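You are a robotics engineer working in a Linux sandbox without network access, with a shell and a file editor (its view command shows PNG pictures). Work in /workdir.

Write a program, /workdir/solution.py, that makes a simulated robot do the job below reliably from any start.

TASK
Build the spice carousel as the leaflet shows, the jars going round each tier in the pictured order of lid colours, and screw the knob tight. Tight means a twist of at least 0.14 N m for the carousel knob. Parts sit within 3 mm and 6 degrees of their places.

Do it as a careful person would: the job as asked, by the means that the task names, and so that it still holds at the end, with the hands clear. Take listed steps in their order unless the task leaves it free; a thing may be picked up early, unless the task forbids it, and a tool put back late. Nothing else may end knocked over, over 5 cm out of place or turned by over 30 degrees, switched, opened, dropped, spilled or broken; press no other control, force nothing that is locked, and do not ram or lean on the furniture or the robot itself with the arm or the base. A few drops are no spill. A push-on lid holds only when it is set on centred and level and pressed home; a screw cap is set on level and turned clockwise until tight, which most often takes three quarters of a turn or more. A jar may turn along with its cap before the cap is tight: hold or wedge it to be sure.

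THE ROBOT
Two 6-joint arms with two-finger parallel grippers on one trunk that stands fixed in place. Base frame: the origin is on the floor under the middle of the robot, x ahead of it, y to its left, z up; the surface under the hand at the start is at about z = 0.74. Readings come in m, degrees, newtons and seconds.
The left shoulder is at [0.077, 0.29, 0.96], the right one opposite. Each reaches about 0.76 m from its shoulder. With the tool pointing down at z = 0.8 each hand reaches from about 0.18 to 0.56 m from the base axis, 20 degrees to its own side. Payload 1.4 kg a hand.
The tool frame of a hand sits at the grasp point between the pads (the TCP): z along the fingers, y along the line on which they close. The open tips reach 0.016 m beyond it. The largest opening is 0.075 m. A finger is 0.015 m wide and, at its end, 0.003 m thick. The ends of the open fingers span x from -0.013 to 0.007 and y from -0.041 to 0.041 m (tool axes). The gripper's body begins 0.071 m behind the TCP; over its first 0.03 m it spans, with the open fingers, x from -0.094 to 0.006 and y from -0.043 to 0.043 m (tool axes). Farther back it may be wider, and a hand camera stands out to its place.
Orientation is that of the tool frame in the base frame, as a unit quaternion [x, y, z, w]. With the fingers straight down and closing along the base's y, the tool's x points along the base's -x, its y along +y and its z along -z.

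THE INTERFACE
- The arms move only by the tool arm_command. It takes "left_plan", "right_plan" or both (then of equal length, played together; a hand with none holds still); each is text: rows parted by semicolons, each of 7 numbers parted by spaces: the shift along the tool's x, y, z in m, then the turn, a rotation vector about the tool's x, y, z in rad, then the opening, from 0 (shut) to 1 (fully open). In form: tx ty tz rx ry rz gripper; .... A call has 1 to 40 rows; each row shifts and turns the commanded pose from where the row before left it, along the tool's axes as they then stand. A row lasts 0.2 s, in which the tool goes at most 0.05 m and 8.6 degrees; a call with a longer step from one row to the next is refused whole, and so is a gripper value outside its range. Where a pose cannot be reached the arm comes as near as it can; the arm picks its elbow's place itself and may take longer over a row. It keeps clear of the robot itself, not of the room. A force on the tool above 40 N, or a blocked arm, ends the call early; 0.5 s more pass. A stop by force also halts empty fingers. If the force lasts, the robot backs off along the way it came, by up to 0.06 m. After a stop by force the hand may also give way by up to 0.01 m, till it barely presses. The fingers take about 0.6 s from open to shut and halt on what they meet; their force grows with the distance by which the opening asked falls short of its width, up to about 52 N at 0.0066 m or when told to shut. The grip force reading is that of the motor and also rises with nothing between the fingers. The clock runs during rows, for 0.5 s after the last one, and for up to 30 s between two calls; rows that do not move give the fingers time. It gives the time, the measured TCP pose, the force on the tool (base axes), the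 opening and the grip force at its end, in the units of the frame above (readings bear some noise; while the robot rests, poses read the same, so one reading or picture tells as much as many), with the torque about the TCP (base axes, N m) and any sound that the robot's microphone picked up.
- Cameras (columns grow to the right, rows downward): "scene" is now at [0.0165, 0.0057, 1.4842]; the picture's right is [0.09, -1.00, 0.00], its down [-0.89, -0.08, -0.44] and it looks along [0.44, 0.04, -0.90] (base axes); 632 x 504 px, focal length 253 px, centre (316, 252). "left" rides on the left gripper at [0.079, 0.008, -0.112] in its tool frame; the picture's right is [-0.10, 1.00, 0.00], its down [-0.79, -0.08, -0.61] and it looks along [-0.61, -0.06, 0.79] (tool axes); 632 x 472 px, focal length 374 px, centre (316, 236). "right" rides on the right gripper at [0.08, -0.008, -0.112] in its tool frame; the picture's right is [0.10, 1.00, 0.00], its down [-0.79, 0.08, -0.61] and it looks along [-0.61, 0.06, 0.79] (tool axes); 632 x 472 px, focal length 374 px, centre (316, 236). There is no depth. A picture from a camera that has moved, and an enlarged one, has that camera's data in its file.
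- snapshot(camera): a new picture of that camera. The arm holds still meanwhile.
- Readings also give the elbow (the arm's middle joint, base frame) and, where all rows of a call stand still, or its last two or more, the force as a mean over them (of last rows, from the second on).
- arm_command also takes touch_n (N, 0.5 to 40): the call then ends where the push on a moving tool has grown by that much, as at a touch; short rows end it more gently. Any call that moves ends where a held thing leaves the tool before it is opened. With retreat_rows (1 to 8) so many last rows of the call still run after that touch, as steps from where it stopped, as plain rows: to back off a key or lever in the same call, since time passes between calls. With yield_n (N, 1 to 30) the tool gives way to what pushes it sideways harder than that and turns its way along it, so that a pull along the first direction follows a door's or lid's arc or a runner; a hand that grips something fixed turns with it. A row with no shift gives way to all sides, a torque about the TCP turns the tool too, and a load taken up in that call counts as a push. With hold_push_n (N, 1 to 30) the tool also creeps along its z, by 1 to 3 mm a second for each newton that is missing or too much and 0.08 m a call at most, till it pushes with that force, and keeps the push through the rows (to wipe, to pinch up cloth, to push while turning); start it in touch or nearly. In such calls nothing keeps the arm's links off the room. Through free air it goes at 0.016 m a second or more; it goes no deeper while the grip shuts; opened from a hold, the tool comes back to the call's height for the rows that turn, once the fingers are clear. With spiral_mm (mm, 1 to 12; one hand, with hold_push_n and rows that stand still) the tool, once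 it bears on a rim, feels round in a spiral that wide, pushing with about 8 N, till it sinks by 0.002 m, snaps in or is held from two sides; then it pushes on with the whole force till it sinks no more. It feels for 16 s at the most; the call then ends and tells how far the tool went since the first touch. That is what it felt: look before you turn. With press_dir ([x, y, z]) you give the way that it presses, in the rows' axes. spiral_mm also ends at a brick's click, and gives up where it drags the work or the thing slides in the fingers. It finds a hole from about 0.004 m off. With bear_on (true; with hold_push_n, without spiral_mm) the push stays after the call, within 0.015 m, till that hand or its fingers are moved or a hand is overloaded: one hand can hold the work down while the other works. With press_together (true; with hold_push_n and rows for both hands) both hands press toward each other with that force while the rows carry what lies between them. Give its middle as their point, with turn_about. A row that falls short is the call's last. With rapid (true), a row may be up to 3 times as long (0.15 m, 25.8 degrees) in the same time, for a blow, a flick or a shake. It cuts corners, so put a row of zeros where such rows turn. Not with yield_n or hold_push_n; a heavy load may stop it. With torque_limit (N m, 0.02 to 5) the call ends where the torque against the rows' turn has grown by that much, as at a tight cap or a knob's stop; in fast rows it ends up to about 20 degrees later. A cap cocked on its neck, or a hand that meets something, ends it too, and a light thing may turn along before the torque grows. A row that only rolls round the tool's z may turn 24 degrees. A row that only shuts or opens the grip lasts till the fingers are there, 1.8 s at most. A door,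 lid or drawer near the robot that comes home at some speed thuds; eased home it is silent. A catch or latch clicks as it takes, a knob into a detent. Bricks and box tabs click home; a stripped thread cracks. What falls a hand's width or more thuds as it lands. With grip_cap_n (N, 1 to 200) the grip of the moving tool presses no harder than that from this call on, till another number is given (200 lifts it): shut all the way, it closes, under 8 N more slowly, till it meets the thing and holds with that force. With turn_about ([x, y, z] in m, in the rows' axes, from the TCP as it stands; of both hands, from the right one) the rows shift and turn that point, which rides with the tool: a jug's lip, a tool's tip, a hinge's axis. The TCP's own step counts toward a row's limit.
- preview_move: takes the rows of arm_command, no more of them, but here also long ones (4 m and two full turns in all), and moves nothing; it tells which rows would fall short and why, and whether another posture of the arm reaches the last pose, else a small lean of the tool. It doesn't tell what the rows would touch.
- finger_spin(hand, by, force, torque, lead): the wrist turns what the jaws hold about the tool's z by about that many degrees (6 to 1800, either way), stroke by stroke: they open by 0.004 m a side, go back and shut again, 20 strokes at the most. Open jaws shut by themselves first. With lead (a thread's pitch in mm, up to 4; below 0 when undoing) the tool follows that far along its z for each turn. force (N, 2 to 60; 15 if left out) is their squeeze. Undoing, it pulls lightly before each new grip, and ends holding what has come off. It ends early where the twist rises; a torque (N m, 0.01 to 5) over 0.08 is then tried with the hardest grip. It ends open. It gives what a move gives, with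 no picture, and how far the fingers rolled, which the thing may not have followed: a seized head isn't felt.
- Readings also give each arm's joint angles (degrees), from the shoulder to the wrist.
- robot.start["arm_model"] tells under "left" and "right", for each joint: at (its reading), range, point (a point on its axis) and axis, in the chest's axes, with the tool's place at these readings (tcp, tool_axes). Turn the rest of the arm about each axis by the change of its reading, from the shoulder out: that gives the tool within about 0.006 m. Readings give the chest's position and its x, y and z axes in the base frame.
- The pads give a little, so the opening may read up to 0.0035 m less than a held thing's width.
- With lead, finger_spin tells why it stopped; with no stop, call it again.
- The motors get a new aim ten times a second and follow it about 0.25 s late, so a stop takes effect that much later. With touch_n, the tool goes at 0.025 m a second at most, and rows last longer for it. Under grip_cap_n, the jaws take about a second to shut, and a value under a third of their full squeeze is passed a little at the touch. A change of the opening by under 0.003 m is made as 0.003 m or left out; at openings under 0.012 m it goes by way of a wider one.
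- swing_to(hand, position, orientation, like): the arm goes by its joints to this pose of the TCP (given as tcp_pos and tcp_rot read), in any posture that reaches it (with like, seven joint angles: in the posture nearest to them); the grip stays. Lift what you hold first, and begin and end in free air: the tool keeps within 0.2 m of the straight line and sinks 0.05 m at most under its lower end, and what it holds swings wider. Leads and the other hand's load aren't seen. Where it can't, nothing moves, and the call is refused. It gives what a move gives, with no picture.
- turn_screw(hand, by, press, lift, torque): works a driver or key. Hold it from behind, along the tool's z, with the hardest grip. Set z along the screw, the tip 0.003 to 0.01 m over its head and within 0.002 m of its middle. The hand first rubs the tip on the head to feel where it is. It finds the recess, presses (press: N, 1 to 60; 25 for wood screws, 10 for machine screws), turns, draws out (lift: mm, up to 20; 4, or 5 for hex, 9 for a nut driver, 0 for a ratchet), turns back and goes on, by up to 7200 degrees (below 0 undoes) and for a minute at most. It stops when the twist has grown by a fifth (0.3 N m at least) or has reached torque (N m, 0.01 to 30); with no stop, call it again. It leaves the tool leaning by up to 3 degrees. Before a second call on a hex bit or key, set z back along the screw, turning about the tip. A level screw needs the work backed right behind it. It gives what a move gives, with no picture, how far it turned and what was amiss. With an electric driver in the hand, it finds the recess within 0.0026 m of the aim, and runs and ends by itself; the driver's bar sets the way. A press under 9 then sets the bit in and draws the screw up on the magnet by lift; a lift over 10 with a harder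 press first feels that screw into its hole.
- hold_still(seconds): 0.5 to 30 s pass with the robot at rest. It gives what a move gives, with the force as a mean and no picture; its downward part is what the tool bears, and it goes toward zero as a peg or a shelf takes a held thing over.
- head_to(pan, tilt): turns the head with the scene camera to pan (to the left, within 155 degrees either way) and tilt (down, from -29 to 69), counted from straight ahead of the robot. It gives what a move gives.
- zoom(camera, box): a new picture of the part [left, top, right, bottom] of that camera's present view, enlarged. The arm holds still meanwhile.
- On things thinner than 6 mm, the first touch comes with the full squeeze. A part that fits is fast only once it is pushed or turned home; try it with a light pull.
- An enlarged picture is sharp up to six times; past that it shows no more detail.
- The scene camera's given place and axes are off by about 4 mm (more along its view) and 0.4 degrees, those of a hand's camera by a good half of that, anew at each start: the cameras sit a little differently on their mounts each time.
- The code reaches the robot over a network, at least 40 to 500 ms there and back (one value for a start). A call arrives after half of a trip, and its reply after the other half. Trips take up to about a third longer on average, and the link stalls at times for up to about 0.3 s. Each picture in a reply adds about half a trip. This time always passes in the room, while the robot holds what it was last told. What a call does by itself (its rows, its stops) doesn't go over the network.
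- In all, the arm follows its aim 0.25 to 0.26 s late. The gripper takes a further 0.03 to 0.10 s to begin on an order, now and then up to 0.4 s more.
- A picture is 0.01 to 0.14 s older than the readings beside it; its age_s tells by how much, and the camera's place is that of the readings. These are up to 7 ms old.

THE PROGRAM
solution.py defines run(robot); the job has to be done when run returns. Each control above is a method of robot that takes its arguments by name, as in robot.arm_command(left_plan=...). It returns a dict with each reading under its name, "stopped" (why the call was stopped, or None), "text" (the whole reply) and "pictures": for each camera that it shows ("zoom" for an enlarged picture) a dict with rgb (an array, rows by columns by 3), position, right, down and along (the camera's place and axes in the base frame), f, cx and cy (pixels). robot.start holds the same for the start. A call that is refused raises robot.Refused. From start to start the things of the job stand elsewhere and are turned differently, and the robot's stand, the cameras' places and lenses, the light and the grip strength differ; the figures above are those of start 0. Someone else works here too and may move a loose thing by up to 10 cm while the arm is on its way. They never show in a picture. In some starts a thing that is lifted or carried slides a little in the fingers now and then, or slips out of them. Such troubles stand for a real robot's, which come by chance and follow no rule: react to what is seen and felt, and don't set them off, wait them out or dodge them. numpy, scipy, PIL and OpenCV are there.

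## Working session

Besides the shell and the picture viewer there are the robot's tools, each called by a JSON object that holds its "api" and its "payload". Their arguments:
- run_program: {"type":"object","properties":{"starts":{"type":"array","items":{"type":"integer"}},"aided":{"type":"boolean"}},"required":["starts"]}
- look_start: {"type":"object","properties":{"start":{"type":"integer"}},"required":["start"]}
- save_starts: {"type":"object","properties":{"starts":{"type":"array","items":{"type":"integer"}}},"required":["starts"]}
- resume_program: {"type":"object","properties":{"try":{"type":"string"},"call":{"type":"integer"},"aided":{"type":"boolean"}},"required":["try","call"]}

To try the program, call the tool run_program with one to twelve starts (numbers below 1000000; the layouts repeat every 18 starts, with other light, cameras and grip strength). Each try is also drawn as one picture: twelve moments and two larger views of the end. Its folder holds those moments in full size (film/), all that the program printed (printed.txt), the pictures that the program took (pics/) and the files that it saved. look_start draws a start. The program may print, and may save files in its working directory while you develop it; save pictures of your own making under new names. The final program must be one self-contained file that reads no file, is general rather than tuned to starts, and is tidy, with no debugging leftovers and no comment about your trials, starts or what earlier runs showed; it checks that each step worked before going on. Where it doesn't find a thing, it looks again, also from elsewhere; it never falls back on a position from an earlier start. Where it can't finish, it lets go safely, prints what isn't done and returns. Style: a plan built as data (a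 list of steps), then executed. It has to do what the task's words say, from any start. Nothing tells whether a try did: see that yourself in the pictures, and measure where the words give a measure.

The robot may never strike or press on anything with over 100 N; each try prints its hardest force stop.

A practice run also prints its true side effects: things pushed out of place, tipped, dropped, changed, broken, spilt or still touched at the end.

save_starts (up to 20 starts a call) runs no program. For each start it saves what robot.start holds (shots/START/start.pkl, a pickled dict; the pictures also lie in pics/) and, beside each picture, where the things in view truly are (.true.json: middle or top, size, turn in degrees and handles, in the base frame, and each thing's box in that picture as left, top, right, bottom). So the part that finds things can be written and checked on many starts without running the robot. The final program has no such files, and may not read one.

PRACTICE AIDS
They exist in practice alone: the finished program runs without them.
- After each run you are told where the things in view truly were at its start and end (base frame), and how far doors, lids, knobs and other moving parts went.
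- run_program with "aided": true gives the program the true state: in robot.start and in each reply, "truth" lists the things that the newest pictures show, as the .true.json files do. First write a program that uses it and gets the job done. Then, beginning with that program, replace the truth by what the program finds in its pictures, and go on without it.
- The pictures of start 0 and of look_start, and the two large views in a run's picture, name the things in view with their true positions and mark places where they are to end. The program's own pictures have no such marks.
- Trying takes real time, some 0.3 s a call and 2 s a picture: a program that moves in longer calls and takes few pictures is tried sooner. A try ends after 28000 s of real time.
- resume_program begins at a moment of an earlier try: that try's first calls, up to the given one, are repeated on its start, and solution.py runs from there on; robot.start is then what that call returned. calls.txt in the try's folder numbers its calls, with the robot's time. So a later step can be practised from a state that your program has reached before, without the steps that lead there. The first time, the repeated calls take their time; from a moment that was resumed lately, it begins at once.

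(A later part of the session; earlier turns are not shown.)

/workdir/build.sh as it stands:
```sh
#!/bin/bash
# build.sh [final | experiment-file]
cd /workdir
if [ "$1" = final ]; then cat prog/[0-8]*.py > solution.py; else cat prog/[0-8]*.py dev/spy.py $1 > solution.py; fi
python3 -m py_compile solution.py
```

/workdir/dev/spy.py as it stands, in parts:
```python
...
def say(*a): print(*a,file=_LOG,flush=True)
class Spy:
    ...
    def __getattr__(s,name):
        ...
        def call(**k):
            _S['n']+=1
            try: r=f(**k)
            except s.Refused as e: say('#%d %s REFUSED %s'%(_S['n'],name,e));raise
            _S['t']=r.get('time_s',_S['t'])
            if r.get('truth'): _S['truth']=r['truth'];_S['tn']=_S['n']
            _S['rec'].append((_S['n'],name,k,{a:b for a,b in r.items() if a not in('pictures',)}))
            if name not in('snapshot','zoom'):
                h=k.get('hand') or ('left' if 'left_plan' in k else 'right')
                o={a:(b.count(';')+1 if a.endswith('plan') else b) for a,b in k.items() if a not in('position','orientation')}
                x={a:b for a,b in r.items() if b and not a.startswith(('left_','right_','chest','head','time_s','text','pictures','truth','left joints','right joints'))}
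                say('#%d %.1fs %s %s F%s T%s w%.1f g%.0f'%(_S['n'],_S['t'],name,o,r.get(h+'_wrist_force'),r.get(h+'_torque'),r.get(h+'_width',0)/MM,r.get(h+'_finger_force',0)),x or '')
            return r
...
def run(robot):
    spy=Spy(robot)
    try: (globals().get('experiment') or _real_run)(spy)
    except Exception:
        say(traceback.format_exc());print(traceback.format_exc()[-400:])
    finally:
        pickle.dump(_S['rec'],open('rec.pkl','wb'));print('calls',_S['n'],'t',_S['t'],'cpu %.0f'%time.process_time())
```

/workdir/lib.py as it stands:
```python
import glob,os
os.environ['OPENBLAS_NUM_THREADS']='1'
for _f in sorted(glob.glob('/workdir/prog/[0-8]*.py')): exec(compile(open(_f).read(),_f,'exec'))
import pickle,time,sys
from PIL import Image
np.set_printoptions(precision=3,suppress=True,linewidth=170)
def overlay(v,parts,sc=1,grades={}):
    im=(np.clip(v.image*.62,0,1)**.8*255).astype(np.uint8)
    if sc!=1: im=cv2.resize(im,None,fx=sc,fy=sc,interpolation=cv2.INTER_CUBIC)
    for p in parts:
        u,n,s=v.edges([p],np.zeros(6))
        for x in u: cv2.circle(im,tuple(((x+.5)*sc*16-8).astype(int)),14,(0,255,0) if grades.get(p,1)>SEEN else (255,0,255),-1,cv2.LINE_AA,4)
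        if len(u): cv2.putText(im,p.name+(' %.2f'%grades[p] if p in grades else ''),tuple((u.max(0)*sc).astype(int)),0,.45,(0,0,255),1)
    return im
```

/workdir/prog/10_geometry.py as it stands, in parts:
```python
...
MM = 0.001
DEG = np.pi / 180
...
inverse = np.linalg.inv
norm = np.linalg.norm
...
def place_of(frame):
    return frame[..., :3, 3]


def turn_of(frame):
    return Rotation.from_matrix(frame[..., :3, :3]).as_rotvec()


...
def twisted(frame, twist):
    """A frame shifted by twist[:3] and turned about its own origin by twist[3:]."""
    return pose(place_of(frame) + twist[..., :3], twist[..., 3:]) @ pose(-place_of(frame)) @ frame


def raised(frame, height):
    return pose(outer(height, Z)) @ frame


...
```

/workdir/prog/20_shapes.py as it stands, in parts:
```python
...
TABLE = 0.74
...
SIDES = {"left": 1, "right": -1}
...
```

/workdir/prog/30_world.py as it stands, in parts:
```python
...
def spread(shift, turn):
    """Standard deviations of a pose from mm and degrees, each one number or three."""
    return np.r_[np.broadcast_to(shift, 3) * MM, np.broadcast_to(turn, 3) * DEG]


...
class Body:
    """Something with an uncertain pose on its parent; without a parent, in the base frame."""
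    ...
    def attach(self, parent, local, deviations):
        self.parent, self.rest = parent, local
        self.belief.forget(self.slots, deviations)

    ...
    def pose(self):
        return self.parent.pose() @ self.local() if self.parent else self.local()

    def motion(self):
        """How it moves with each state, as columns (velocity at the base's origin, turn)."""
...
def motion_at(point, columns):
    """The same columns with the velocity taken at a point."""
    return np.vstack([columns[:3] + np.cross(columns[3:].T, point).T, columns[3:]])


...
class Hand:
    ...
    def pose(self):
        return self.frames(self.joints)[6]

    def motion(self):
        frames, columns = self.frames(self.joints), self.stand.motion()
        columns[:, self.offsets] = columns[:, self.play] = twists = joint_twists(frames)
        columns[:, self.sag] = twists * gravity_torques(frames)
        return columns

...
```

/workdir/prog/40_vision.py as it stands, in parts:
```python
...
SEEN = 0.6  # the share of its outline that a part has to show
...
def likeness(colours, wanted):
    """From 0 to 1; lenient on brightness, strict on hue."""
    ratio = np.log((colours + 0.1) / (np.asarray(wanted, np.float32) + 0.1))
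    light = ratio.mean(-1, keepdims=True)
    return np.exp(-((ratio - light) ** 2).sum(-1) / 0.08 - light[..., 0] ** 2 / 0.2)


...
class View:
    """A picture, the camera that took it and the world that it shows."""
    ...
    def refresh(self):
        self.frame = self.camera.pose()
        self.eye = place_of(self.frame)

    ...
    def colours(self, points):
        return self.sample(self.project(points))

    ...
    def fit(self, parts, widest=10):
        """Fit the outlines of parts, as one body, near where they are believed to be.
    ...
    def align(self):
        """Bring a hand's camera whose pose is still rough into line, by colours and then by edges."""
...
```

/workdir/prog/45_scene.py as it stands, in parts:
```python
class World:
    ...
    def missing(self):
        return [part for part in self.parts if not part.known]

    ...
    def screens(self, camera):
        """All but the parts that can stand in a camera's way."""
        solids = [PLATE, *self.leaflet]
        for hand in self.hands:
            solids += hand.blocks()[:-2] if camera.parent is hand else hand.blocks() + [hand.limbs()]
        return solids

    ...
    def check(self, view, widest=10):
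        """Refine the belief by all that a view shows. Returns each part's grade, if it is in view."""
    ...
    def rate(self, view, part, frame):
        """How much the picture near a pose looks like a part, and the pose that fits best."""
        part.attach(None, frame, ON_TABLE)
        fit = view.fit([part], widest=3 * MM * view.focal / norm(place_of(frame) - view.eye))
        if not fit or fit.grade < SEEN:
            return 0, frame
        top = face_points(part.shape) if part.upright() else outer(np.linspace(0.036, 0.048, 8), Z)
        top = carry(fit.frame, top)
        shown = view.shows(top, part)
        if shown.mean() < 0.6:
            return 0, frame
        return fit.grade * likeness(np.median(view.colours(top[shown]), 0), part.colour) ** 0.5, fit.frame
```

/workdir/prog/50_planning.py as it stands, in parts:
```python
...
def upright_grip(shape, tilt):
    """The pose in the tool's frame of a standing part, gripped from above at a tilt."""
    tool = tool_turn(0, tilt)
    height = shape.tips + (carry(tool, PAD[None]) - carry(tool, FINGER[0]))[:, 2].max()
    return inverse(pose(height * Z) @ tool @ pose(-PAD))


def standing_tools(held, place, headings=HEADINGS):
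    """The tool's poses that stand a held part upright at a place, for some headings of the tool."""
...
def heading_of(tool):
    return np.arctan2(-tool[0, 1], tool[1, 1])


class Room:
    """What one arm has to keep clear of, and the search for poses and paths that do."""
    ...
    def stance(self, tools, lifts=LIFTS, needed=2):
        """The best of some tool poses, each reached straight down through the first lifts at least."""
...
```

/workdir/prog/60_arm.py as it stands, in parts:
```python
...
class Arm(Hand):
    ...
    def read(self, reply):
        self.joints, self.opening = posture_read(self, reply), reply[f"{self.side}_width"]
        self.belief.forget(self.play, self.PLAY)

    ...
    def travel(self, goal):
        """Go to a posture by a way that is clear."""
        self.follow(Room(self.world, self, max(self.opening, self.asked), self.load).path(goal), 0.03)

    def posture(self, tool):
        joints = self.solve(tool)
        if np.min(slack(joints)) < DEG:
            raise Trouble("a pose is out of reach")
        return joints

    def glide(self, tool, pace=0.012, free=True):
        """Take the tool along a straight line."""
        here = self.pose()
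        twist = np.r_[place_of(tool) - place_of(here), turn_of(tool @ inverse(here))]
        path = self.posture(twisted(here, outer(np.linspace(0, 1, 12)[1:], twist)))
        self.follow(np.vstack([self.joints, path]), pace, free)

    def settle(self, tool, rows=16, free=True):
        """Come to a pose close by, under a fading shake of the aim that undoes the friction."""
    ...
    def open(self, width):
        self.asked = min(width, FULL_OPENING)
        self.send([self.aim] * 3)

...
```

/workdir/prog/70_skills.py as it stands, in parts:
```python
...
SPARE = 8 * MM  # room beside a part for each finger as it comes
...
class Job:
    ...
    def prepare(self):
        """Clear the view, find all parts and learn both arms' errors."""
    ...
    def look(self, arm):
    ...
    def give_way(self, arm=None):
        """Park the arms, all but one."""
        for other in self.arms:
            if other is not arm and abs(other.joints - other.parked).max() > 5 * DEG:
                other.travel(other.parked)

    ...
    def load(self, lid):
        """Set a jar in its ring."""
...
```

```bash
cd /workdir; cat t14.py; cat runs/012_start0/pics/0*_right.json | head -c 900; ls runs/012_start0/pics | tr '\n' ' '; python3 - <<'EOF'
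import pickle
R=pickle.load(open('/workdir/runs/012_start0/rec.pkl','rb'))
for n,name,k,r in R[32:35]:
    print(n,name,{a:(b if a not in('truth','text') else str(b)[:300]) for a,b in r.items()})
EOF
```

```text
exec(open('t12.py').read().split("if __name__")[0])
# PnP against true positions
out=[]
for run in sys.argv[1:]:
    log,truth,w,v,cam=setup(run);C=np.array([t['centre'][:2] for t in truth])
    for l in log:
        if l['h'] in SIDES and w.missing(): pass
    for p in w.known():
        f=p.pose();k=norm(C-f[:2,3],axis=1).argmin()
        if norm(f[:2,3]-C[k])<.02: f[:2,3]=C[k];f[2,3]=TABLE;p.attach(None,f,spread((.3,.3,.05),(.01,.01,1)))
        else: p.attach(None,f,ON_TABLE)
    cam.attach(None,cam.rest,spread(5,.5));v.refresh();w.check(v);print('scene',w.belief.mean[cam.slots]/spread(1,1))
    for l in log:
        if l['h'] not in SIDES: continue
        h=w.hands[list(SIDES).index(l['h'])];h.joints=l['q']
        w.belief.forget(h.offsets,h.OFFSETS*1.5)
        c=Body(w.belief,h,inverse(chain(h.base,h.joints)[6])@camera_pose(l['pic']),spread(2,.2))
        v=View(w,c,l['pic']);v.align();g=w.check(v,2);R=camera_pose(l['pic'])
        print(l['h'],(l['q']/DEG).round(),(place_of(v.frame)-place_of(R))*1000,turn_of(v.frame@inverse(R))/DEG,'%.2f'%min(g.values()),place_of(c.rest)*1000,w.belief.mean[h.offsets]/DEG)
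        out.append((v.frame,v.focal,v.centre,v.image));h.joints=np.radians([72*h.sign,-10,10,-5,0,0])
pickle.dump(out,open('/tmp/V.pkl','wb'))
{"position": [0.2345, -0.1201, 1.0717], "right": [-0.1153, 0.9933, 0.0012], "down": [0.7818, 0.09, 0.617], "along": [0.6128, 0.0721, -0.7869], "f": 374.1, "cx": 316.0, "cy": 236.0, "age_s": 0.047}{"position": [0.2542, -0.3097, 1.1169], "right": [-0.1089, 0.9939, -0.0158], "down": [0.6062, 0.0789, 0.7914], "along": [0.7878, 0.0766, -0.6111], "f": 374.1, "cx": 316.0, "cy": 236.0, "age_s": 0.038}{"position": [0.3343, -0.1708, 1.1229], "right": [-0.5769, -0.8168, 0.0015], "down": [-0.622, 0.4406, 0.6473], "along": [-0.5293, 0.3725, -0.7623], "f": 374.1, "cx": 316.0, "cy": 236.0, "age_s": 0.049}{"position": [0.2724, -0.099, 0.925], "right": [-0.9631, -0.2693, -0.0003], "down": [-0.1361, 0.4857, 0.8635], "along": [-0.2324, 0.8316, -0.5045], "f": 374.1, "cx": 316.0, "cy": 236.0, "age_s": 0.019}{"position": [0.2686, -0.0948, 0.8356], "right": [-0.9653, -0.2615, 0.0013], "down": [-0.1296, 0.4824,000_left.json 000_left.png 000_right.json 000_right.png 000_scene.json 000_scene.png 008_scene.json 008_scene.png 009_zoom.json 009_zoom.png 010_zoom.json 010_zoom.png 011_zoom.json 011_zoom.png 012_zoom.json 012_zoom.png 013_zoom.json 013_zoom.png 014_zoom.json 014_zoom.png 015_zoom.json 015_zoom.png 016_zoom.json 016_zoom.png 017_zoom.json 017_zoom.png 018_zoom.json 018_zoom.png 019_zoom.json 019_zoom.png 020_zoom.json 020_zoom.png 021_zoom.json 021_zoom.png 022_zoom.json 022_zoom.png 023_zoom.json 023_zoom.png 024_zoom.json 024_zoom.png 027_left.json 027_left.png 030_left.json 030_left.png 034_right.json 034_right.png 037_right.json 037_right.png 040_right.json 040_right.png 044_right.json 044_right.png 046_right.json 046_right.png 051_right.json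 051_right.png 054_right.json 054_right.png 058_right.json 058_right.png 059_zoom.json 059_zoom.png 062_right.json 062_right.png 063_zoom.json 063_zoom.png 066_right.json 066_right.png 067_zoom.json 067_zoom.png 074_right.json 074_right.png 075_zoom.json 075_zoom.png 077_right.json 077_right.png 081_right.json 081_right.png 084_right.json 084_right.png 33 snapshot {'stopped': None, 'text': 'taken', 'taken': '', 'truth': "[{'name': 'carousel foot', 'centre': [0.38, -0.02, 0.834], 'size': [0.152, 0.152, 0.187], 'yaw': -90.0, 'tilt': 0, 'foot_top_z': [0.74, 0.927]}, {'name': 'jar turntable', 'centre': [0.374, 0.418, 0.76], 'size': [0.17, 0.17, 0.04], 'yaw': 56.0, 'tilt': 0, 'foot_top_z': [0.74, 0.78]}, {'name': 'brass "}
34 arm_command {'stopped': None, 'text': 'time_s: 67.3\nleft_tcp_pos: [0.1224, 0.498, 1.0364]\nleft_tcp_rot: [-0.585, 0.808, 0.044, 0.053]\nleft_wrist_force: [0.5, -0.4, 0.2]\nleft_torque: [0.02, 0.01, -0.01]\nleft_width: 0.0751\nleft_finger_force: 0.1\nleft_joint angles: [-72.1, -10.1, 0.0, 100.0, 82.3, 90.4, -0.3]\nleft_elbow: [0.052, 0.275, 1.21', 'time_s': 67.3, 'left_tcp_pos': [0.1224, 0.498, 1.0364], 'left_tcp_rot': [-0.585, 0.808, 0.044, 0.053], 'left_wrist_force': [0.5, -0.4, 0.2], 'left_torque': [0.02, 0.01, -0.01], 'left_width': 0.0751, 'left_finger_force': 0.1, 'left_joint angles': [-72.1, -10.1, 0.0, 100.0, 82.3, 90.4, -0.3], 'left_elbow': [0.052, 0.275, 1.2199], 'right_tcp_pos': [0.2367, 0.0194, 0.7682], 'right_tcp_rot': [0.749, -0.633, -0.163, -0.108], 'right_wrist_force': [0.8, 0.1, -0.6], 'right_torque': [-0.02, 0.0, -0.03], 'right_width': 0.044, 'right_finger_force': 0.0, 'right_joint angles': [57.8, 30.5, 0.0, 118.0, 16.1, 73.3, -39.6], 'right_elbow': [0.1419, -0.1698, 1.1871], "right joints allow a turn about the tool's z of": [160.0, -10.0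], 'chest position': [-0.0001, -0.0, 0.9601], 'chest axes': [[1.0, 0.0, 0.0], [0.0, 1.0, 0.0], [0.0, 0.0, 1.0]], 'head pan, tilt': [0.1, 59.9], 'truth': "[{'name': 'carousel foot', 'centre': [0.38, -0.02, 0.834], 'size': [0.152, 0.152, 0.187], 'yaw': -90.0, 'tilt': 0, 'foot_top_z': [0.74, 0.927]}, {'name': 'jar turntable', 'centre': [0.374, 0.418, 0.76], 'size': [0.17, 0.17, 0.04], 'yaw': 56.0, 'tilt': 0, 'foot_top_z': [0.74, 0.78]}, {'name': 'brass "}
35 arm_command {'stopped': None, 'text': 'time_s: 71.3\nleft_tcp_pos: [0.1224, 0.4981, 1.0364]\nleft_tcp_rot: [-0.585, 0.808, 0.044, 0.053]\nleft_wrist_force: [-0.2, -0.5, -1.2]\nleft_torque: [0.01, 0.03, -0.02]\nleft_width: 0.0751\nleft_finger_force: 0.1\nleft_joint angles: [-72.1, -10.1, 0.0, 100.0, 82.2, 90.4, -0.3]\nleft_elbow: [0.052, 0.275, 1', 'time_s': 71.3, 'left_tcp_pos': [0.1224, 0.4981, 1.0364], 'left_tcp_rot': [-0.585, 0.808, 0.044, 0.053], 'left_wrist_force': [-0.2, -0.5, -1.2], 'left_torque': [0.01, 0.03, -0.02], 'left_width': 0.0751, 'left_finger_force': 0.1, 'left_joint angles': [-72.1, -10.1, 0.0, 100.0, 82.2, 90.4, -0.3], 'left_elbow': [0.052, 0.275, 1.2199], 'right_tcp_pos': [0.2379, 0.0183, 0.7626], 'right_tcp_rot': [0.749, -0.633, -0.16, -0.109], 'right_wrist_force': [-0.2, -0.5, -0.4], 'right_torque': [0.03, 0.0, -0.05], 'right_width': 0.044, 'right_finger_force': 0.1, 'right_joint angles': [57.7, 31.3, 0.0, 118.4, 14.8, 73.7, -39.6], 'right_elbow': [0.144, -0.1671, 1.186], "right joints allow a turn about the tool's z of": [160.0, -10.0], 'chest position': [-0.0001, -0.0, 0.9601], 'chest axes': [[1.0, 0.0, 0.0], [0.0, 1.0, 0.0], [0.0, 0.0, 1.0]], 'head pan, tilt': [0.1, 59.9], 'truth': "[{'name': 'carousel foot', 'centre': [0.38, -0.02, 0.834], 'size': [0.152, 0.152, 0.187], 'yaw': -90.0, 'tilt': 0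, 'foot_top_z': [0.74, 0.927]}, {'name': 'jar turntable', 'centre': [0.374, 0.418, 0.76], 'size': [0.17, 0.17, 0.04], 'yaw': 56.0, 'tilt': 0, 'foot_top_z': [0.74, 0.78]}, {'name': 'brass "}
```

```bash
cd /workdir; python3 - <<'EOF'
p='prog/45_scene.py';s=open(p).read()
s=s.replace("""        return fit.grade * likeness(np.median(view.colours(top[shown]), 0), part.colour) ** 0.5, fit.frame
""","""        ray = place_of(fit.frame) - view.eye
        place = view.eye + ray * (frame[2, 3] - view.eye[2]) / ray[2]
        frame = twisted(frame, np.r_[place - place_of(frame), turn_of(fit.frame @ inverse(frame)) * Z])
        return fit.grade * likeness(np.median(view.colours(top[shown]), 0), part.colour) ** 0.5, frame
""")
open(p,'w').write(s)
p='dev/spy.py';s=open(p).read()
s=s.replace("""            _S['rec'].append((_S['n'],name,k,{a:b for a,b in r.items() if a not in('pictures',)}))""",
"""            _S['rec'].append((_S['n'],name,k,{**r,'text':'','pictures':{c:{**p,'rgb':cv2.imencode('.jpg',np.asarray(p['rgb']),[1,97,cv2.IMWRITE_JPEG_SAMPLING_FACTOR,cv2.IMWRITE_JPEG_SAMPLING_FACTOR_444])[1]} for c,p in r.get('pictures',{}).items()}}))""")
s=s.replace("pickle.dump(_S['rec'],open","pickle.dump([(0,'start',{},robot.start)]+_S['rec'],open")
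s=s.replace("print(traceback.format_exc()[-400:])","print(traceback.format_exc().splitlines()[-1])")
open(p,'w').write(s)
EOF
cat > dev/x2.py <<'EOF'
def experiment(robot):
    job = Job(robot); w=job.world
    job.prepare()
    for arm in job.arms:
        job.give_way(arm)
        for i,part in enumerate(w.parts[1:]):
            if part.name=='knob' or place_of(part.pose())[1]*arm.sign<-0.1: continue
            room = Room(w, arm, part.shape.grip + 2 * SPARE, but=[part])
            grip=upright_grip(part.shape,[20,0,30,10,-15][i%5]*DEG)
            st=room.stance(standing_tools(grip, place_of(part.pose())))
            if st.tool is None: continue
            _S['part']=part
            target=lambda: standing_tools(grip, place_of(part.pose()), heading_of(st.tool))
            arm.asked = part.shape.grip + 2 * SPARE
            try:
                arm.travel(arm.posture(raised(target(), st.lift)));job.look(arm)
                arm.glide(raised(target(), 12 * MM));job.look(arm)
                arm.droop*=0
                for rows in (16,32):
                    arm.settle(raised(target(), 8 * MM),rows=rows,free=False);job.look(arm)
                arm.glide(raised(target(), st.lift));job.look(arm)
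            except Trouble as e: say('TROUBLE',e)
EOF
./build.sh dev/x2.py
```

```text
(no output)
```

{"api": "run_program", "payload": {"starts": [7,0], "aided": true}}

```text
start 7: the program ran to its end; ended at 553 s after 194 calls; force stops 0; side effects: none; picture: runs/013_start7/film.png
truly, at the start (base frame, m): carousel foot middle [0.48, 0.03, 0.834], turned -90.0 degrees; jar turntable middle [0.499, 0.446, 0.76], turned 92.0 degrees; brass collar middle [0.563, 0.198, 0.746], turned 49.0 degrees; jar turntable middle [0.526, -0.363, 0.76], turned 79.0 degrees; brass collar middle [0.404, 0.152, 0.746], turned -171.0 degrees; spacer tube middle [0.345, 0.272, 0.765], turned -142.0 degrees; chili jar middle [0.44, 0.28, 0.774], turned -4.0 degrees; paprika jar middle [0.451, -0.189, 0.774], turned -111.0 degrees; turmeric jar middle [0.426, 0.217, 0.774], turned -169.0 degrees; cumin jar middle [0.607, -0.051, 0.774], turned 1.0 degrees; pepper jar middle [0.328, -0.1, 0.774], turned 32.0 degrees; garlic jar middle [0.493, 0.165, 0.774], turned -7.0 degrees; oregano jar middle [0.291, -0.251, 0.774], turned -61.0 degrees; mint jar middle [0.69, 0.249, 0.774], turned 59.0 degrees; thyme jar middle [0.564, -0.153, 0.774], turned -157.0 degrees; sumac jar middle [0.321, 0.152, 0.774], turned 81.0 degrees
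truly, at the end (base frame, m): carousel foot middle [0.48, 0.03, 0.834], turned -90.0 degrees; jar turntable middle [0.499, 0.446, 0.76], turned 92.0 degrees; brass collar middle [0.563, 0.198, 0.746], turned 49.0 degrees; jar turntable middle [0.526, -0.363, 0.76], turned 79.0 degrees; brass collar middle [0.404, 0.152, 0.746], turned -171.0 degrees; spacer tube middle [0.345, 0.272, 0.765], turned -142.0 degrees; chili jar middle [0.44, 0.28, 0.774], turned -4.0 degrees; paprika jar middle [0.451, -0.189, 0.774], turned -111.0 degrees; turmeric jar middle [0.425, 0.217, 0.774], turned -169.0 degrees; cumin jar middle [0.607, -0.051, 0.774], turned 1.0 degrees; pepper jar middle [0.328, -0.1, 0.774], turned 32.0 degrees; garlic jar middle [0.493, 0.165, 0.774], turned -7.0 degrees; oregano jar middle [0.291, -0.251, 0.774], turned -61.0 degrees; mint jar middle [0.69, 0.249, 0.774], turned 59.0 degrees; thyme jar middle [0.564, -0.153, 0.774], turned -157.0 degrees; sumac jar middle [0.321, 0.152, 0.774], turned 81.0 degrees
calls 194 t 552.9 cpu 119

start 0: the program ran to its end; ended at 624 s after 197 calls; force stops 0; side effects: none; picture: runs/013_start0/film.png
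truly, at the start (base frame, m): carousel foot middle [0.38, -0.02, 0.834], turned -90.0 degrees; jar turntable middle [0.374, 0.418, 0.76], turned 56.0 degrees; brass collar middle [0.242, 0.02, 0.746], turned 66.0 degrees; jar turntable middle [0.371, -0.383, 0.76], turned -89.0 degrees; brass collar middle [0.329, -0.216, 0.746], turned -115.0 degrees; spacer tube middle [0.307, -0.131, 0.765], turned 77.0 degrees; chili jar middle [0.462, 0.107, 0.774], turned -83.0 degrees; paprika jar middle [0.402, -0.195, 0.774], turned -13.0 degrees; turmeric jar middle [0.203, 0.199, 0.774], turned -167.0 degrees; cumin jar middle [0.252, -0.238, 0.774], turned 90.0 degrees; pepper jar middle [0.549, -0.243, 0.774], turned 37.0 degrees; garlic jar middle [0.387, 0.234, 0.774], turned -83.0 degrees; oregano jar middle [0.5, -0.166, 0.774], turned 14.0 degrees; mint jar middle [0.528, 0.042, 0.774], turned -103.0 degrees; thyme jar middle [0.542, -0.022, 0.774], turned -164.0 degrees; sumac jar middle [0.308, 0.185, 0.774], turned 95.0 degrees
truly, at the end (base frame, m): carousel foot middle [0.38, -0.02, 0.834], turned -90.0 degrees; jar turntable middle [0.374, 0.418, 0.76], turned 56.0 degrees; brass collar middle [0.242, 0.02, 0.746], turned 66.0 degrees; jar turntable middle [0.371, -0.383, 0.76], turned -89.0 degrees; brass collar middle [0.329, -0.216, 0.746], turned -115.0 degrees; spacer tube middle [0.307, -0.131, 0.765], turned 77.0 degrees; chili jar middle [0.468, 0.105, 0.774], turned -71.0 degrees; paprika jar middle [0.402, -0.195, 0.774], turned -13.0 degrees; turmeric jar middle [0.203, 0.204, 0.774], turned -169.0 degrees; cumin jar middle [0.252, -0.238, 0.774], turned 90.0 degrees; pepper jar middle [0.549, -0.243, 0.774], turned 37.0 degrees; garlic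 jar middle [0.387, 0.234, 0.774], turned -83.0 degrees; oregano jar middle [0.5, -0.166, 0.774], turned 14.0 degrees; mint jar middle [0.528, 0.042, 0.774], turned -103.0 degrees; thyme jar middle [0.542, -0.022, 0.774], turned -164.0 degrees; sumac jar middle [0.303, 0.177, 0.774], turned 86.0 degrees
calls 197 t 623.9 cpu 203
```

```bash
cd /workdir; grep -E "belief-truth|TROUBLE" runs/013_start0/dev.txt | cut -c19-170 | awk 'NR%2==1' | head -60; cat > rec.py <<'EOF'
exec(open('/workdir/lib.py').read())
NAMES={'chili':'red','paprika':'orange','turmeric':'yellow','cumin':'brown','pepper':'black','garlic':'white','oregano':'green','mint':'teal','thyme':'blue','sumac':'purple','ginger':'pink','sage':'grey'}
def tname(n):
    w=n.split()
    return NAMES.get(w[0]) or next((k for k in ('foot','turntable','collar','spacer','knob') if k in w),n)
def load(run):
    R=pickle.load(open(f'/workdir/runs/{run}/rec.pkl','rb'))
    return R
def pic(p):
    return {**p,'rgb':cv2.imdecode(p['rgb'],1) if np.ndim(p['rgb'])<3 else p['rgb']}
EOF
python3 - <<'EOF'
exec(open('/workdir/rec.py').read())
for run in ('013_start0','013_start7'):
    last={}
    for n,name,k,r in load(run):
        for t in r.get('truth',[]):
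            if 'jar' in t['name'] and 'turnt' not in t['name']:
                if t['name'] in last and last[t['name']][1]!=t['centre']: print(run,t['name'],last[t['name']],n,t['centre'])
                last[t['name']]=(n,t['centre'])
EOF
```

```text
 foot [ 3.09  1.81 -0.5 ] tilt 0.0/0 [0.38, -0.02, 0.834] -90.0
 foot [ 6.02 -0.94 -0.49] tilt 0.0/0 [0.38, -0.02, 0.834] -90.0
 foot [ 3.21 -2.89 -0.47] tilt 0.0/0 [0.38, -0.02, 0.834] -90.0
 foot [ 2.77  1.39 -0.37] tilt 0.0/0 [0.38, -0.02, 0.834] -90.0 collar [ 2.57  0.5  -0.01] tilt 0.0/0 [0.242, 0.02, 0.746] 66.0
 foot [-0.21  4.66 -0.25] tilt 0.0/0 [0.38, -0.02, 0.834] -90.0 collar [-0.51  3.   -0.01] tilt 0.0/0 [0.242, 0.02, 0.746] 66.0
 foot [ 1.71  8.86 -0.13] tilt 0.0/0 [0.38, -0.02, 0.834] -90.0 white [2.39 7.76 0.01] tilt 0.0/0 [0.387, 0.234, 0.774] -83.0
 foot [ 4.19  8.69 -0.04] tilt 0.0/0 [0.38, -0.02, 0.834] -90.0 white [4.02 8.27 0.03] tilt 0.0/0 [0.387, 0.234, 0.774] -83.0
 foot [ 6.82 12.96  0.09] tilt 0.0/0 [0.38, -0.02, 0.834] -90.0 white [ 7.02 13.31  0.03] tilt 0.0/0 [0.387, 0.234, 0.774] -83.0
 foot [ 1.25 16.86  0.12] tilt 0.0/0 [0.38, -0.02, 0.834] -90.0 yellow [ 0.65 16.51 -0.03] tilt 0.0/0 [0.203, 0.199, 0.774] -167.0
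 foot [ 1.95 19.28  0.17] tilt 0.0/0 [0.38, -0.02, 0.834] -90.0 yellow [ 1.37 14.14 -0.05] tilt 0.0/0 [0.203, 0.204, 0.774] -169.0
 foot [ 4.62 17.75  0.19] tilt 0.0/0 [0.38, -0.02, 0.834] -90.0 red [ 4.42 18.47 -0.02] tilt 0.0/0 [0.462, 0.107, 0.774] -83.0
 foot [ 1.96 24.92  0.15] tilt 0.0/0 [0.38, -0.02, 0.834] -90.0 red [-5.22 27.59 -0.02] tilt 0.0/0 [0.468, 0.105, 0.774] -72.0
 foot [-0.77 28.92  0.16] tilt 0.0/0 [0.38, -0.02, 0.834] -90.0 red [-2.48 31.    0.01] tilt 0.0/0 [0.468, 0.105, 0.774] -71.0
 foot [-0.89 26.07  0.18] tilt 0.0/0 [0.38, -0.02, 0.834] -90.0 turntable [-4.34 26.19 -0.07] tilt 0.0/0 [0.374, 0.418, 0.76] 56.0
 foot [ 0.06 22.07  0.18] tilt 0.0/0 [0.38, -0.02, 0.834] -90.0 turntable [ 0.17 22.45 -0.1 ] tilt 0.0/0 [0.374, 0.418, 0.76] 56.0
 foot [-0.61 25.75  0.19] tilt 0.0/0 [0.38, -0.02, 0.834] -90.0
 foot [-0.03 31.34  0.23] tilt 0.0/0 [0.38, -0.02, 0.834] -90.0
 foot [-1.46 34.06  0.24] tilt 0.0/0 [0.38, -0.02, 0.834] -90.0
 foot [-0.48 31.44  0.24] tilt 0.0/0 [0.38, -0.02, 0.834] -90.0
 foot [-0.46 29.72  0.26] tilt 0.0/0 [0.38, -0.02, 0.834] -90.0
 foot [-0.2  26.21  0.25] tilt 0.0/0 [0.38, -0.02, 0.834] -90.0 purple [ 7.33 29.17 -3.  ] tilt 0.0/11 [0.314, 0.188, 0.777] 95.0
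 foot [-2.64 20.61  0.27] tilt 0.0/0 [0.38, -0.02, 0.834] -90.0 purple [ 0.58 21.59  0.01] tilt 0.0/0 [0.304, 0.177, 0.774] 85.0
 foot [ 0.65 16.51  0.29] tilt 0.0/0 [0.38, -0.02, 0.834] -90.0 collar [ 0.91 19.08 -0.06] tilt 0.0/0 [0.242, 0.02, 0.746] 66.0
 foot [ 0.05 16.47  0.27] tilt 0.0/0 [0.38, -0.02, 0.834] -90.0 collar [ 0.45 19.2  -0.08] tilt 0.0/0 [0.242, 0.02, 0.746] 66.0
 foot [ 2.73 21.56  0.31] tilt 0.0/0 [0.38, -0.02, 0.834] -90.0 collar [ 3.04 23.66 -0.08] tilt 0.0/0 [0.242, 0.02, 0.746] 66.0
 foot [-0.91 16.24  0.3 ] tilt 0.0/0 [0.38, -0.02, 0.834] -90.0 turntable [-10.51  16.12  -0.02] tilt 0.0/0 [0.371, -0.383, 0.76] -89.0
 foot [-2.34 11.57  0.28] tilt 0.0/0 [0.38, -0.02, 0.834] -90.0 turntable [-14.51  11.66   0.01] tilt 0.0/0 [0.371, -0.383, 0.76] -89.0
 foot [ 0.23 12.43  0.29] tilt 0.0/0 [0.38, -0.02, 0.834] -90.0 brown [-6.88 16.22  0.06] tilt 0.0/0 [0.252, -0.238, 0.774] 90.0
 foot [ 5.6  16.1   0.31] tilt 0.0/0 [0.38, -0.02, 0.834] -90.0 brown [ 0.3  18.89  0.08] tilt 0.0/0 [0.252, -0.238, 0.774] 90.0
 foot [ 8.85 17.28  0.33] tilt 0.0/0 [0.38, -0.02, 0.834] -90.0 brown [ 5.62 18.88  0.08] tilt 0.0/0 [0.252, -0.238, 0.774] 90.0
 foot [ 5.88 16.09  0.33] tilt 0.0/0 [0.38, -0.02, 0.834] -90.0 orange [ 2.55 15.77 -0.01] tilt 0.0/0 [0.402, -0.195, 0.774] -13.0
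 foot [ 8.36 20.32  0.35] tilt 0.0/0 [0.38, -0.02, 0.834] -90.0 orange [ 6.62 20.26  0.02] tilt 0.0/0 [0.402, -0.195, 0.774] -13.0
 foot [ 7.13 19.62  0.36] tilt 0.0/0 [0.38, -0.02, 0.834] -90.0 spacer [ 5.55 20.62  0.04] tilt 0.0/0 [0.307, -0.131, 0.765] 77.0
 foot [ 7.84 17.15  0.39] tilt 0.0/0 [0.38, -0.02, 0.834] -90.0 spacer [ 6.28 18.08  0.05] tilt 0.0/0 [0.307, -0.131, 0.765] 77.0
 foot [ 7.49 14.03  0.41] tilt 0.0/0 [0.38, -0.02, 0.834] -90.0 spacer [ 5.66 15.12  0.04] tilt 0.0/0 [0.307, -0.131, 0.765] 77.0
 foot [ 6.56 11.28  0.45] tilt 0.0/0 [0.38, -0.02, 0.834] -90.0 collar [ 2.88 11.97  0.04] tilt 0.0/0 [0.329, -0.216, 0.746] -115.0
 foot [ 3.82 10.87  0.49] tilt 0.0/0 [0.38, -0.02, 0.834] -90.0 collar [ 1.2  11.28  0.04] tilt 0.0/0 [0.329, -0.216, 0.746] -115.0
 foot [ 3.86 12.07  0.49] tilt 0.0/0 [0.38, -0.02, 0.834] -90.0
 foot [ 5.45 16.07  0.48] tilt 0.0/0 [0.38, -0.02, 0.834] -90.0
 foot [ 6.59 20.59  0.47] tilt 0.0/0 [0.38, -0.02, 0.834] -90.0
 foot [ 9.51 22.75  0.48] tilt 0.0/0 [0.38, -0.02, 0.834] -90.0 blue [ 8.96 23.86  0.  ] tilt 0.0/0 [0.542, -0.022, 0.774] -164.0
 foot [12.18 24.72  0.49] tilt 0.0/0 [0.38, -0.02, 0.834] -90.0 blue [11.55 26.35  0.02] tilt 0.0/0 [0.542, -0.022, 0.774] -164.0
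 foot [15.75 26.94  0.5 ] tilt 0.0/0 [0.38, -0.02, 0.834] -90.0 green [18.12 28.98  0.09] tilt 0.0/0 [0.5, -0.166, 0.774] 14.0
 foot [20.02 31.07  0.5 ] tilt 0.0/0 [0.38, -0.02, 0.834] -90.0 green [23.34 33.95  0.07] tilt 0.0/0 [0.5, -0.166, 0.774] 14.0
 foot [24.64 35.17  0.51] tilt 0.0/0 [0.38, -0.02, 0.834] -90.0 green [29.09 38.98  0.06] tilt 0.0/0 [0.5, -0.166, 0.774] 14.0
013_start0 turmeric jar (56, [0.203, 0.199, 0.774]) 57 [0.203, 0.203, 0.774]
013_start0 turmeric jar (58, [0.203, 0.203, 0.774]) 59 [0.203, 0.204, 0.774]
013_start0 chili jar (66, [0.462, 0.107, 0.774]) 67 [0.468, 0.105, 0.774]
013_start0 sumac jar (100, [0.308, 0.185, 0.774]) 101 [0.314, 0.188, 0.777]
013_start0 sumac jar (102, [0.314, 0.188, 0.777]) 103 [0.306, 0.176, 0.774]
013_start0 sumac jar (104, [0.306, 0.176, 0.774]) 105 [0.304, 0.177, 0.774]
013_start0 sumac jar (106, [0.304, 0.177, 0.774]) 107 [0.303, 0.177, 0.774]
013_start7 turmeric jar (68, [0.426, 0.217, 0.774]) 69 [0.425, 0.217, 0.774]
```

```bash
cd /workdir; cat > t20.py <<'EOF'
# true hand-camera poses by fitting to the true map
exec(open('/workdir/rec.py').read())
class FR: pass
def pnp(run):
    R=load(run);r=FR();r.start=R[0][3];job=Job(r);w=job.world
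    T={}
    for n,name,k,rep in R:
        for t in rep.get('truth',[]):
            if tname(t['name'])!='knob' and not any(a==t['name'] and norm(np.array(b)-t['centre'])<.03 for a,b in T): T[t['name'],tuple(t['centre'])]=t
    P={}
    for (nm,c),t in T.items():
        p=[p for p in w.missing() if p.name==tname(nm)][0];p.attach(None,pose(t['centre'][:2]+[TABLE],(t['yaw']+30)*DEG*Z),spread((.3,.3,.02),(.005,.005,.5)));p.known=True;P[p]=t
    f=place_of(w.foot.pose());w.leaflet=[]
    out=[];seen={'left':0,'right':0};hist={'left':[],'right':[]}
    for n,name,k,rep in R:
        if 'left_tcp_pos' in rep:
            for a in job.arms:
                a.read(rep);hist[a.side].append(a.joints.copy())
            last=rep;lastk=k
        if name=='snapshot' and k['camera']!='scene':
            for p,t in P.items():
                for u in rep['truth']:
                    if u['name']==t['name'] and .0005<norm(np.array(u['centre'])-t['centre'])<.03:
                        p.attach(None,pose(u['centre'][:2]+[TABLE]),spread((.3,.3,.02),(.005,.005,.5)) if not u['tilt'] else spread(5,5));P[p]=u
            a=job.arms[list(SIDES).index(k['camera'])];pc=pic(rep['pictures'][a.side])
            if not seen[a.side]: a.free=Body(w.belief,a.camera,pose(),spread(2,.5))
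            a.free.attach(a.camera,pose(),spread(2,.5))
            cam=a.free
            scr=w.screens(a.camera);w.screens=lambda c:scr
            v=View(w,cam,pc);del w.screens
            if seen[a.side]<2:
                v.camera=a.camera;v.refresh();v.align();v.camera=cam;v.refresh()
            g=w.check(v,10 if seen[a.side]>=2 else 3);seen[a.side]+=1
            good=[p for p in g if g[p]>SEEN]
            if not good: print(n,'none');continue
            M=motion_at(v.eye,cam.motion());C=M@w.belief.cov@M.T
            out.append(dict(n=n,side=a.side,q=a.joints.copy(),frame=v.frame,cov=C,mount=a.camera.rest,hist=np.array(hist[a.side]),F=last[a.side+'_wrist_force'],T=last[a.side+'_torque'],grades={p.name:g[p] for p in g},rapid=lastk.get('rapid',False)))
            print(n,a.side,len(good),len(g),'min %.2f'%min(g.values()),'free',w.belief.mean[cam.slots]/spread(1,1),'sd',np.sqrt(np.diag(C))/spread(1,1))
    for a in job.arms: print(a.side,w.belief.mean[a.offsets]/DEG,w.belief.mean[a.sag]/DEG,w.belief.mean[a.stand.slots]/spread(1,1),w.belief.mean[a.camera.slots]/spread(1,1))
    pickle.dump(out,open(f'/tmp/pnp_{run}.pkl','wb'))
pnp(sys.argv[1])
EOF
python3 t20.py 013_start0 > /tmp/a0.txt & python3 t20.py 013_start7 > /tmp/a7.txt; wait; cut -c1-150 /tmp/a0.txt | awk 'NR%3==0'; tail -2 /tmp/a0.txt /tmp/a7.txt
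```

```text
29 right 7 7 min 0.92 free [-0.039  0.105  0.032  0.002 -0.009 -0.003] sd [1.603 1.277 1.25  0.159 0.252 0.093]
36 left 2 4 min 0.02 free [ 1.175  0.05   1.899  0.377 -0.266 -0.138] sd [0.949 0.843 1.547 0.23  0.228 0.193]
42 left 6 6 min 0.87 free [-0.711 -1.211 -0.106 -0.035  0.244  0.264] sd [0.533 0.42  0.977 0.158 0.122 0.069]
48 left 9 10 min 0.57 free [-1.359 -1.11  -1.025 -0.009  0.041  0.471] sd [0.349 0.329 0.286 0.052 0.079 0.052]
54 left 8 8 min 0.86 free [ 0.136  1.007 -2.02  -0.037  0.03  -0.083] sd [0.4   0.493 0.68  0.052 0.11  0.058]
60 left 5 5 min 0.85 free [ 0.409  0.314 -1.287  0.054 -0.047  0.039] sd [0.564 0.739 0.897 0.06  0.157 0.097]
66 left 4 4 min 0.78 free [-0.21  -0.363 -0.37  -0.088  0.074  0.305] sd [0.62  0.37  0.568 0.089 0.183 0.1  ]
72 left 6 6 min 0.91 free [ 0.608 -1.366 -0.312 -0.239  0.046  0.255] sd [0.739 0.435 0.727 0.101 0.188 0.082]
78 left 2 2 min 0.97 free [-0.398 -1.517  0.399 -0.047  0.139  0.022] sd [0.943 0.567 0.354 0.14  0.273 0.092]
84 left 7 8 min 0.36 free [-0.908 -0.491 -0.388 -0.075  0.093  0.121] sd [0.641 0.522 1.011 0.11  0.11  0.08 ]
90 left 8 8 min 0.67 free [-0.577 -1.306 -0.063 -0.203  0.008  0.113] sd [0.487 0.329 0.56  0.09  0.105 0.053]
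96 left 6 6 min 0.77 free [-0.577 -1.337 -0.225 -0.103  0.127  0.016] sd [0.382 0.219 0.273 0.066 0.132 0.054]
102 left 4 4 min 0.93 free [-0.862 -0.529 -0.32  -0.085  0.199  0.227] sd [0.802 0.725 0.347 0.24  0.195 0.086]
108 left 6 6 min 0.66 free [-0.322 -0.012  0.457 -0.153  0.355  0.015] sd [0.836 0.742 0.45  0.167 0.169 0.065]
115 right 3 4 min 0.60 free [-1.311 -0.606 -0.785 -0.174  0.307  0.169] sd [0.567 0.393 0.596 0.159 0.227 0.098]
121 right 4 4 min 0.91 free [ 0.869  0.625  0.341 -0.061  0.278  0.132] sd [0.716 0.872 0.565 0.166 0.175 0.095]
127 right 2 2 min 0.94 free [ 0.581  0.119  0.064 -0.056  0.229  0.049] sd [0.426 0.58  0.331 0.165 0.14  0.098]
133 right 4 4 min 0.92 free [ 0.248  0.692  0.508 -0.418 -0.172 -0.078] sd [0.46  0.471 0.525 0.102 0.153 0.074]
139 right 6 6 min 0.93 free [ 0.358  1.189  0.727 -0.312 -0.161 -0.146] sd [0.722 0.536 0.485 0.084 0.16  0.055]
145 right 6 6 min 0.91 free [-0.388 -0.267  0.499 -0.085  0.051  0.02 ] sd [0.461 0.328 0.283 0.078 0.149 0.057]
151 right 9 9 min 0.90 free [-0.314 -0.004 -0.24  -0.109  0.03  -0.102] sd [0.449 0.277 0.435 0.048 0.103 0.046]
157 right 8 8 min 0.82 free [-0.254 -0.315 -0.309 -0.099 -0.004 -0.169] sd [0.284 0.203 0.285 0.04  0.083 0.047]
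163 right 7 7 min 0.63 free [ 0.992  0.392 -0.693  0.179 -0.078 -0.146] sd [0.19  0.209 0.153 0.052 0.071 0.045]
169 right 7 7 min 0.89 free [ 0.298  0.07  -0.133  0.013  0.002 -0.072] sd [0.373 0.361 0.422 0.065 0.114 0.057]
175 right 3 3 min 0.87 free [ 0.349 -0.209 -0.231 -0.1    0.041  0.176] sd [0.577 0.382 0.459 0.123 0.203 0.124]
181 right 3 3 min 0.96 free [-0.251 -0.036 -0.558 -0.046  0.067  0.036] sd [1.059 0.922 0.883 0.234 0.253 0.181]
187 right 3 3 min 0.92 free [-0.823 -0.56   0.11  -0.248  0.286 -0.107] sd [0.709 0.554 0.617 0.183 0.231 0.181]
193 right 5 5 min 0.90 free [-0.555 -0.013 -0.565 -0.024  0.03   0.06 ] sd [0.212 0.256 0.313 0.068 0.099 0.067]
left [ 0.122 -0.927  0.059 -3.135 -0.326 -2.107] [ 0.     0.051  0.061  0.11   0.032 -0.   ] [-11.279  -3.893  -0.864   0.324  -0.198   0.002] [-0.457tail: option used in invalid context -- 2
```

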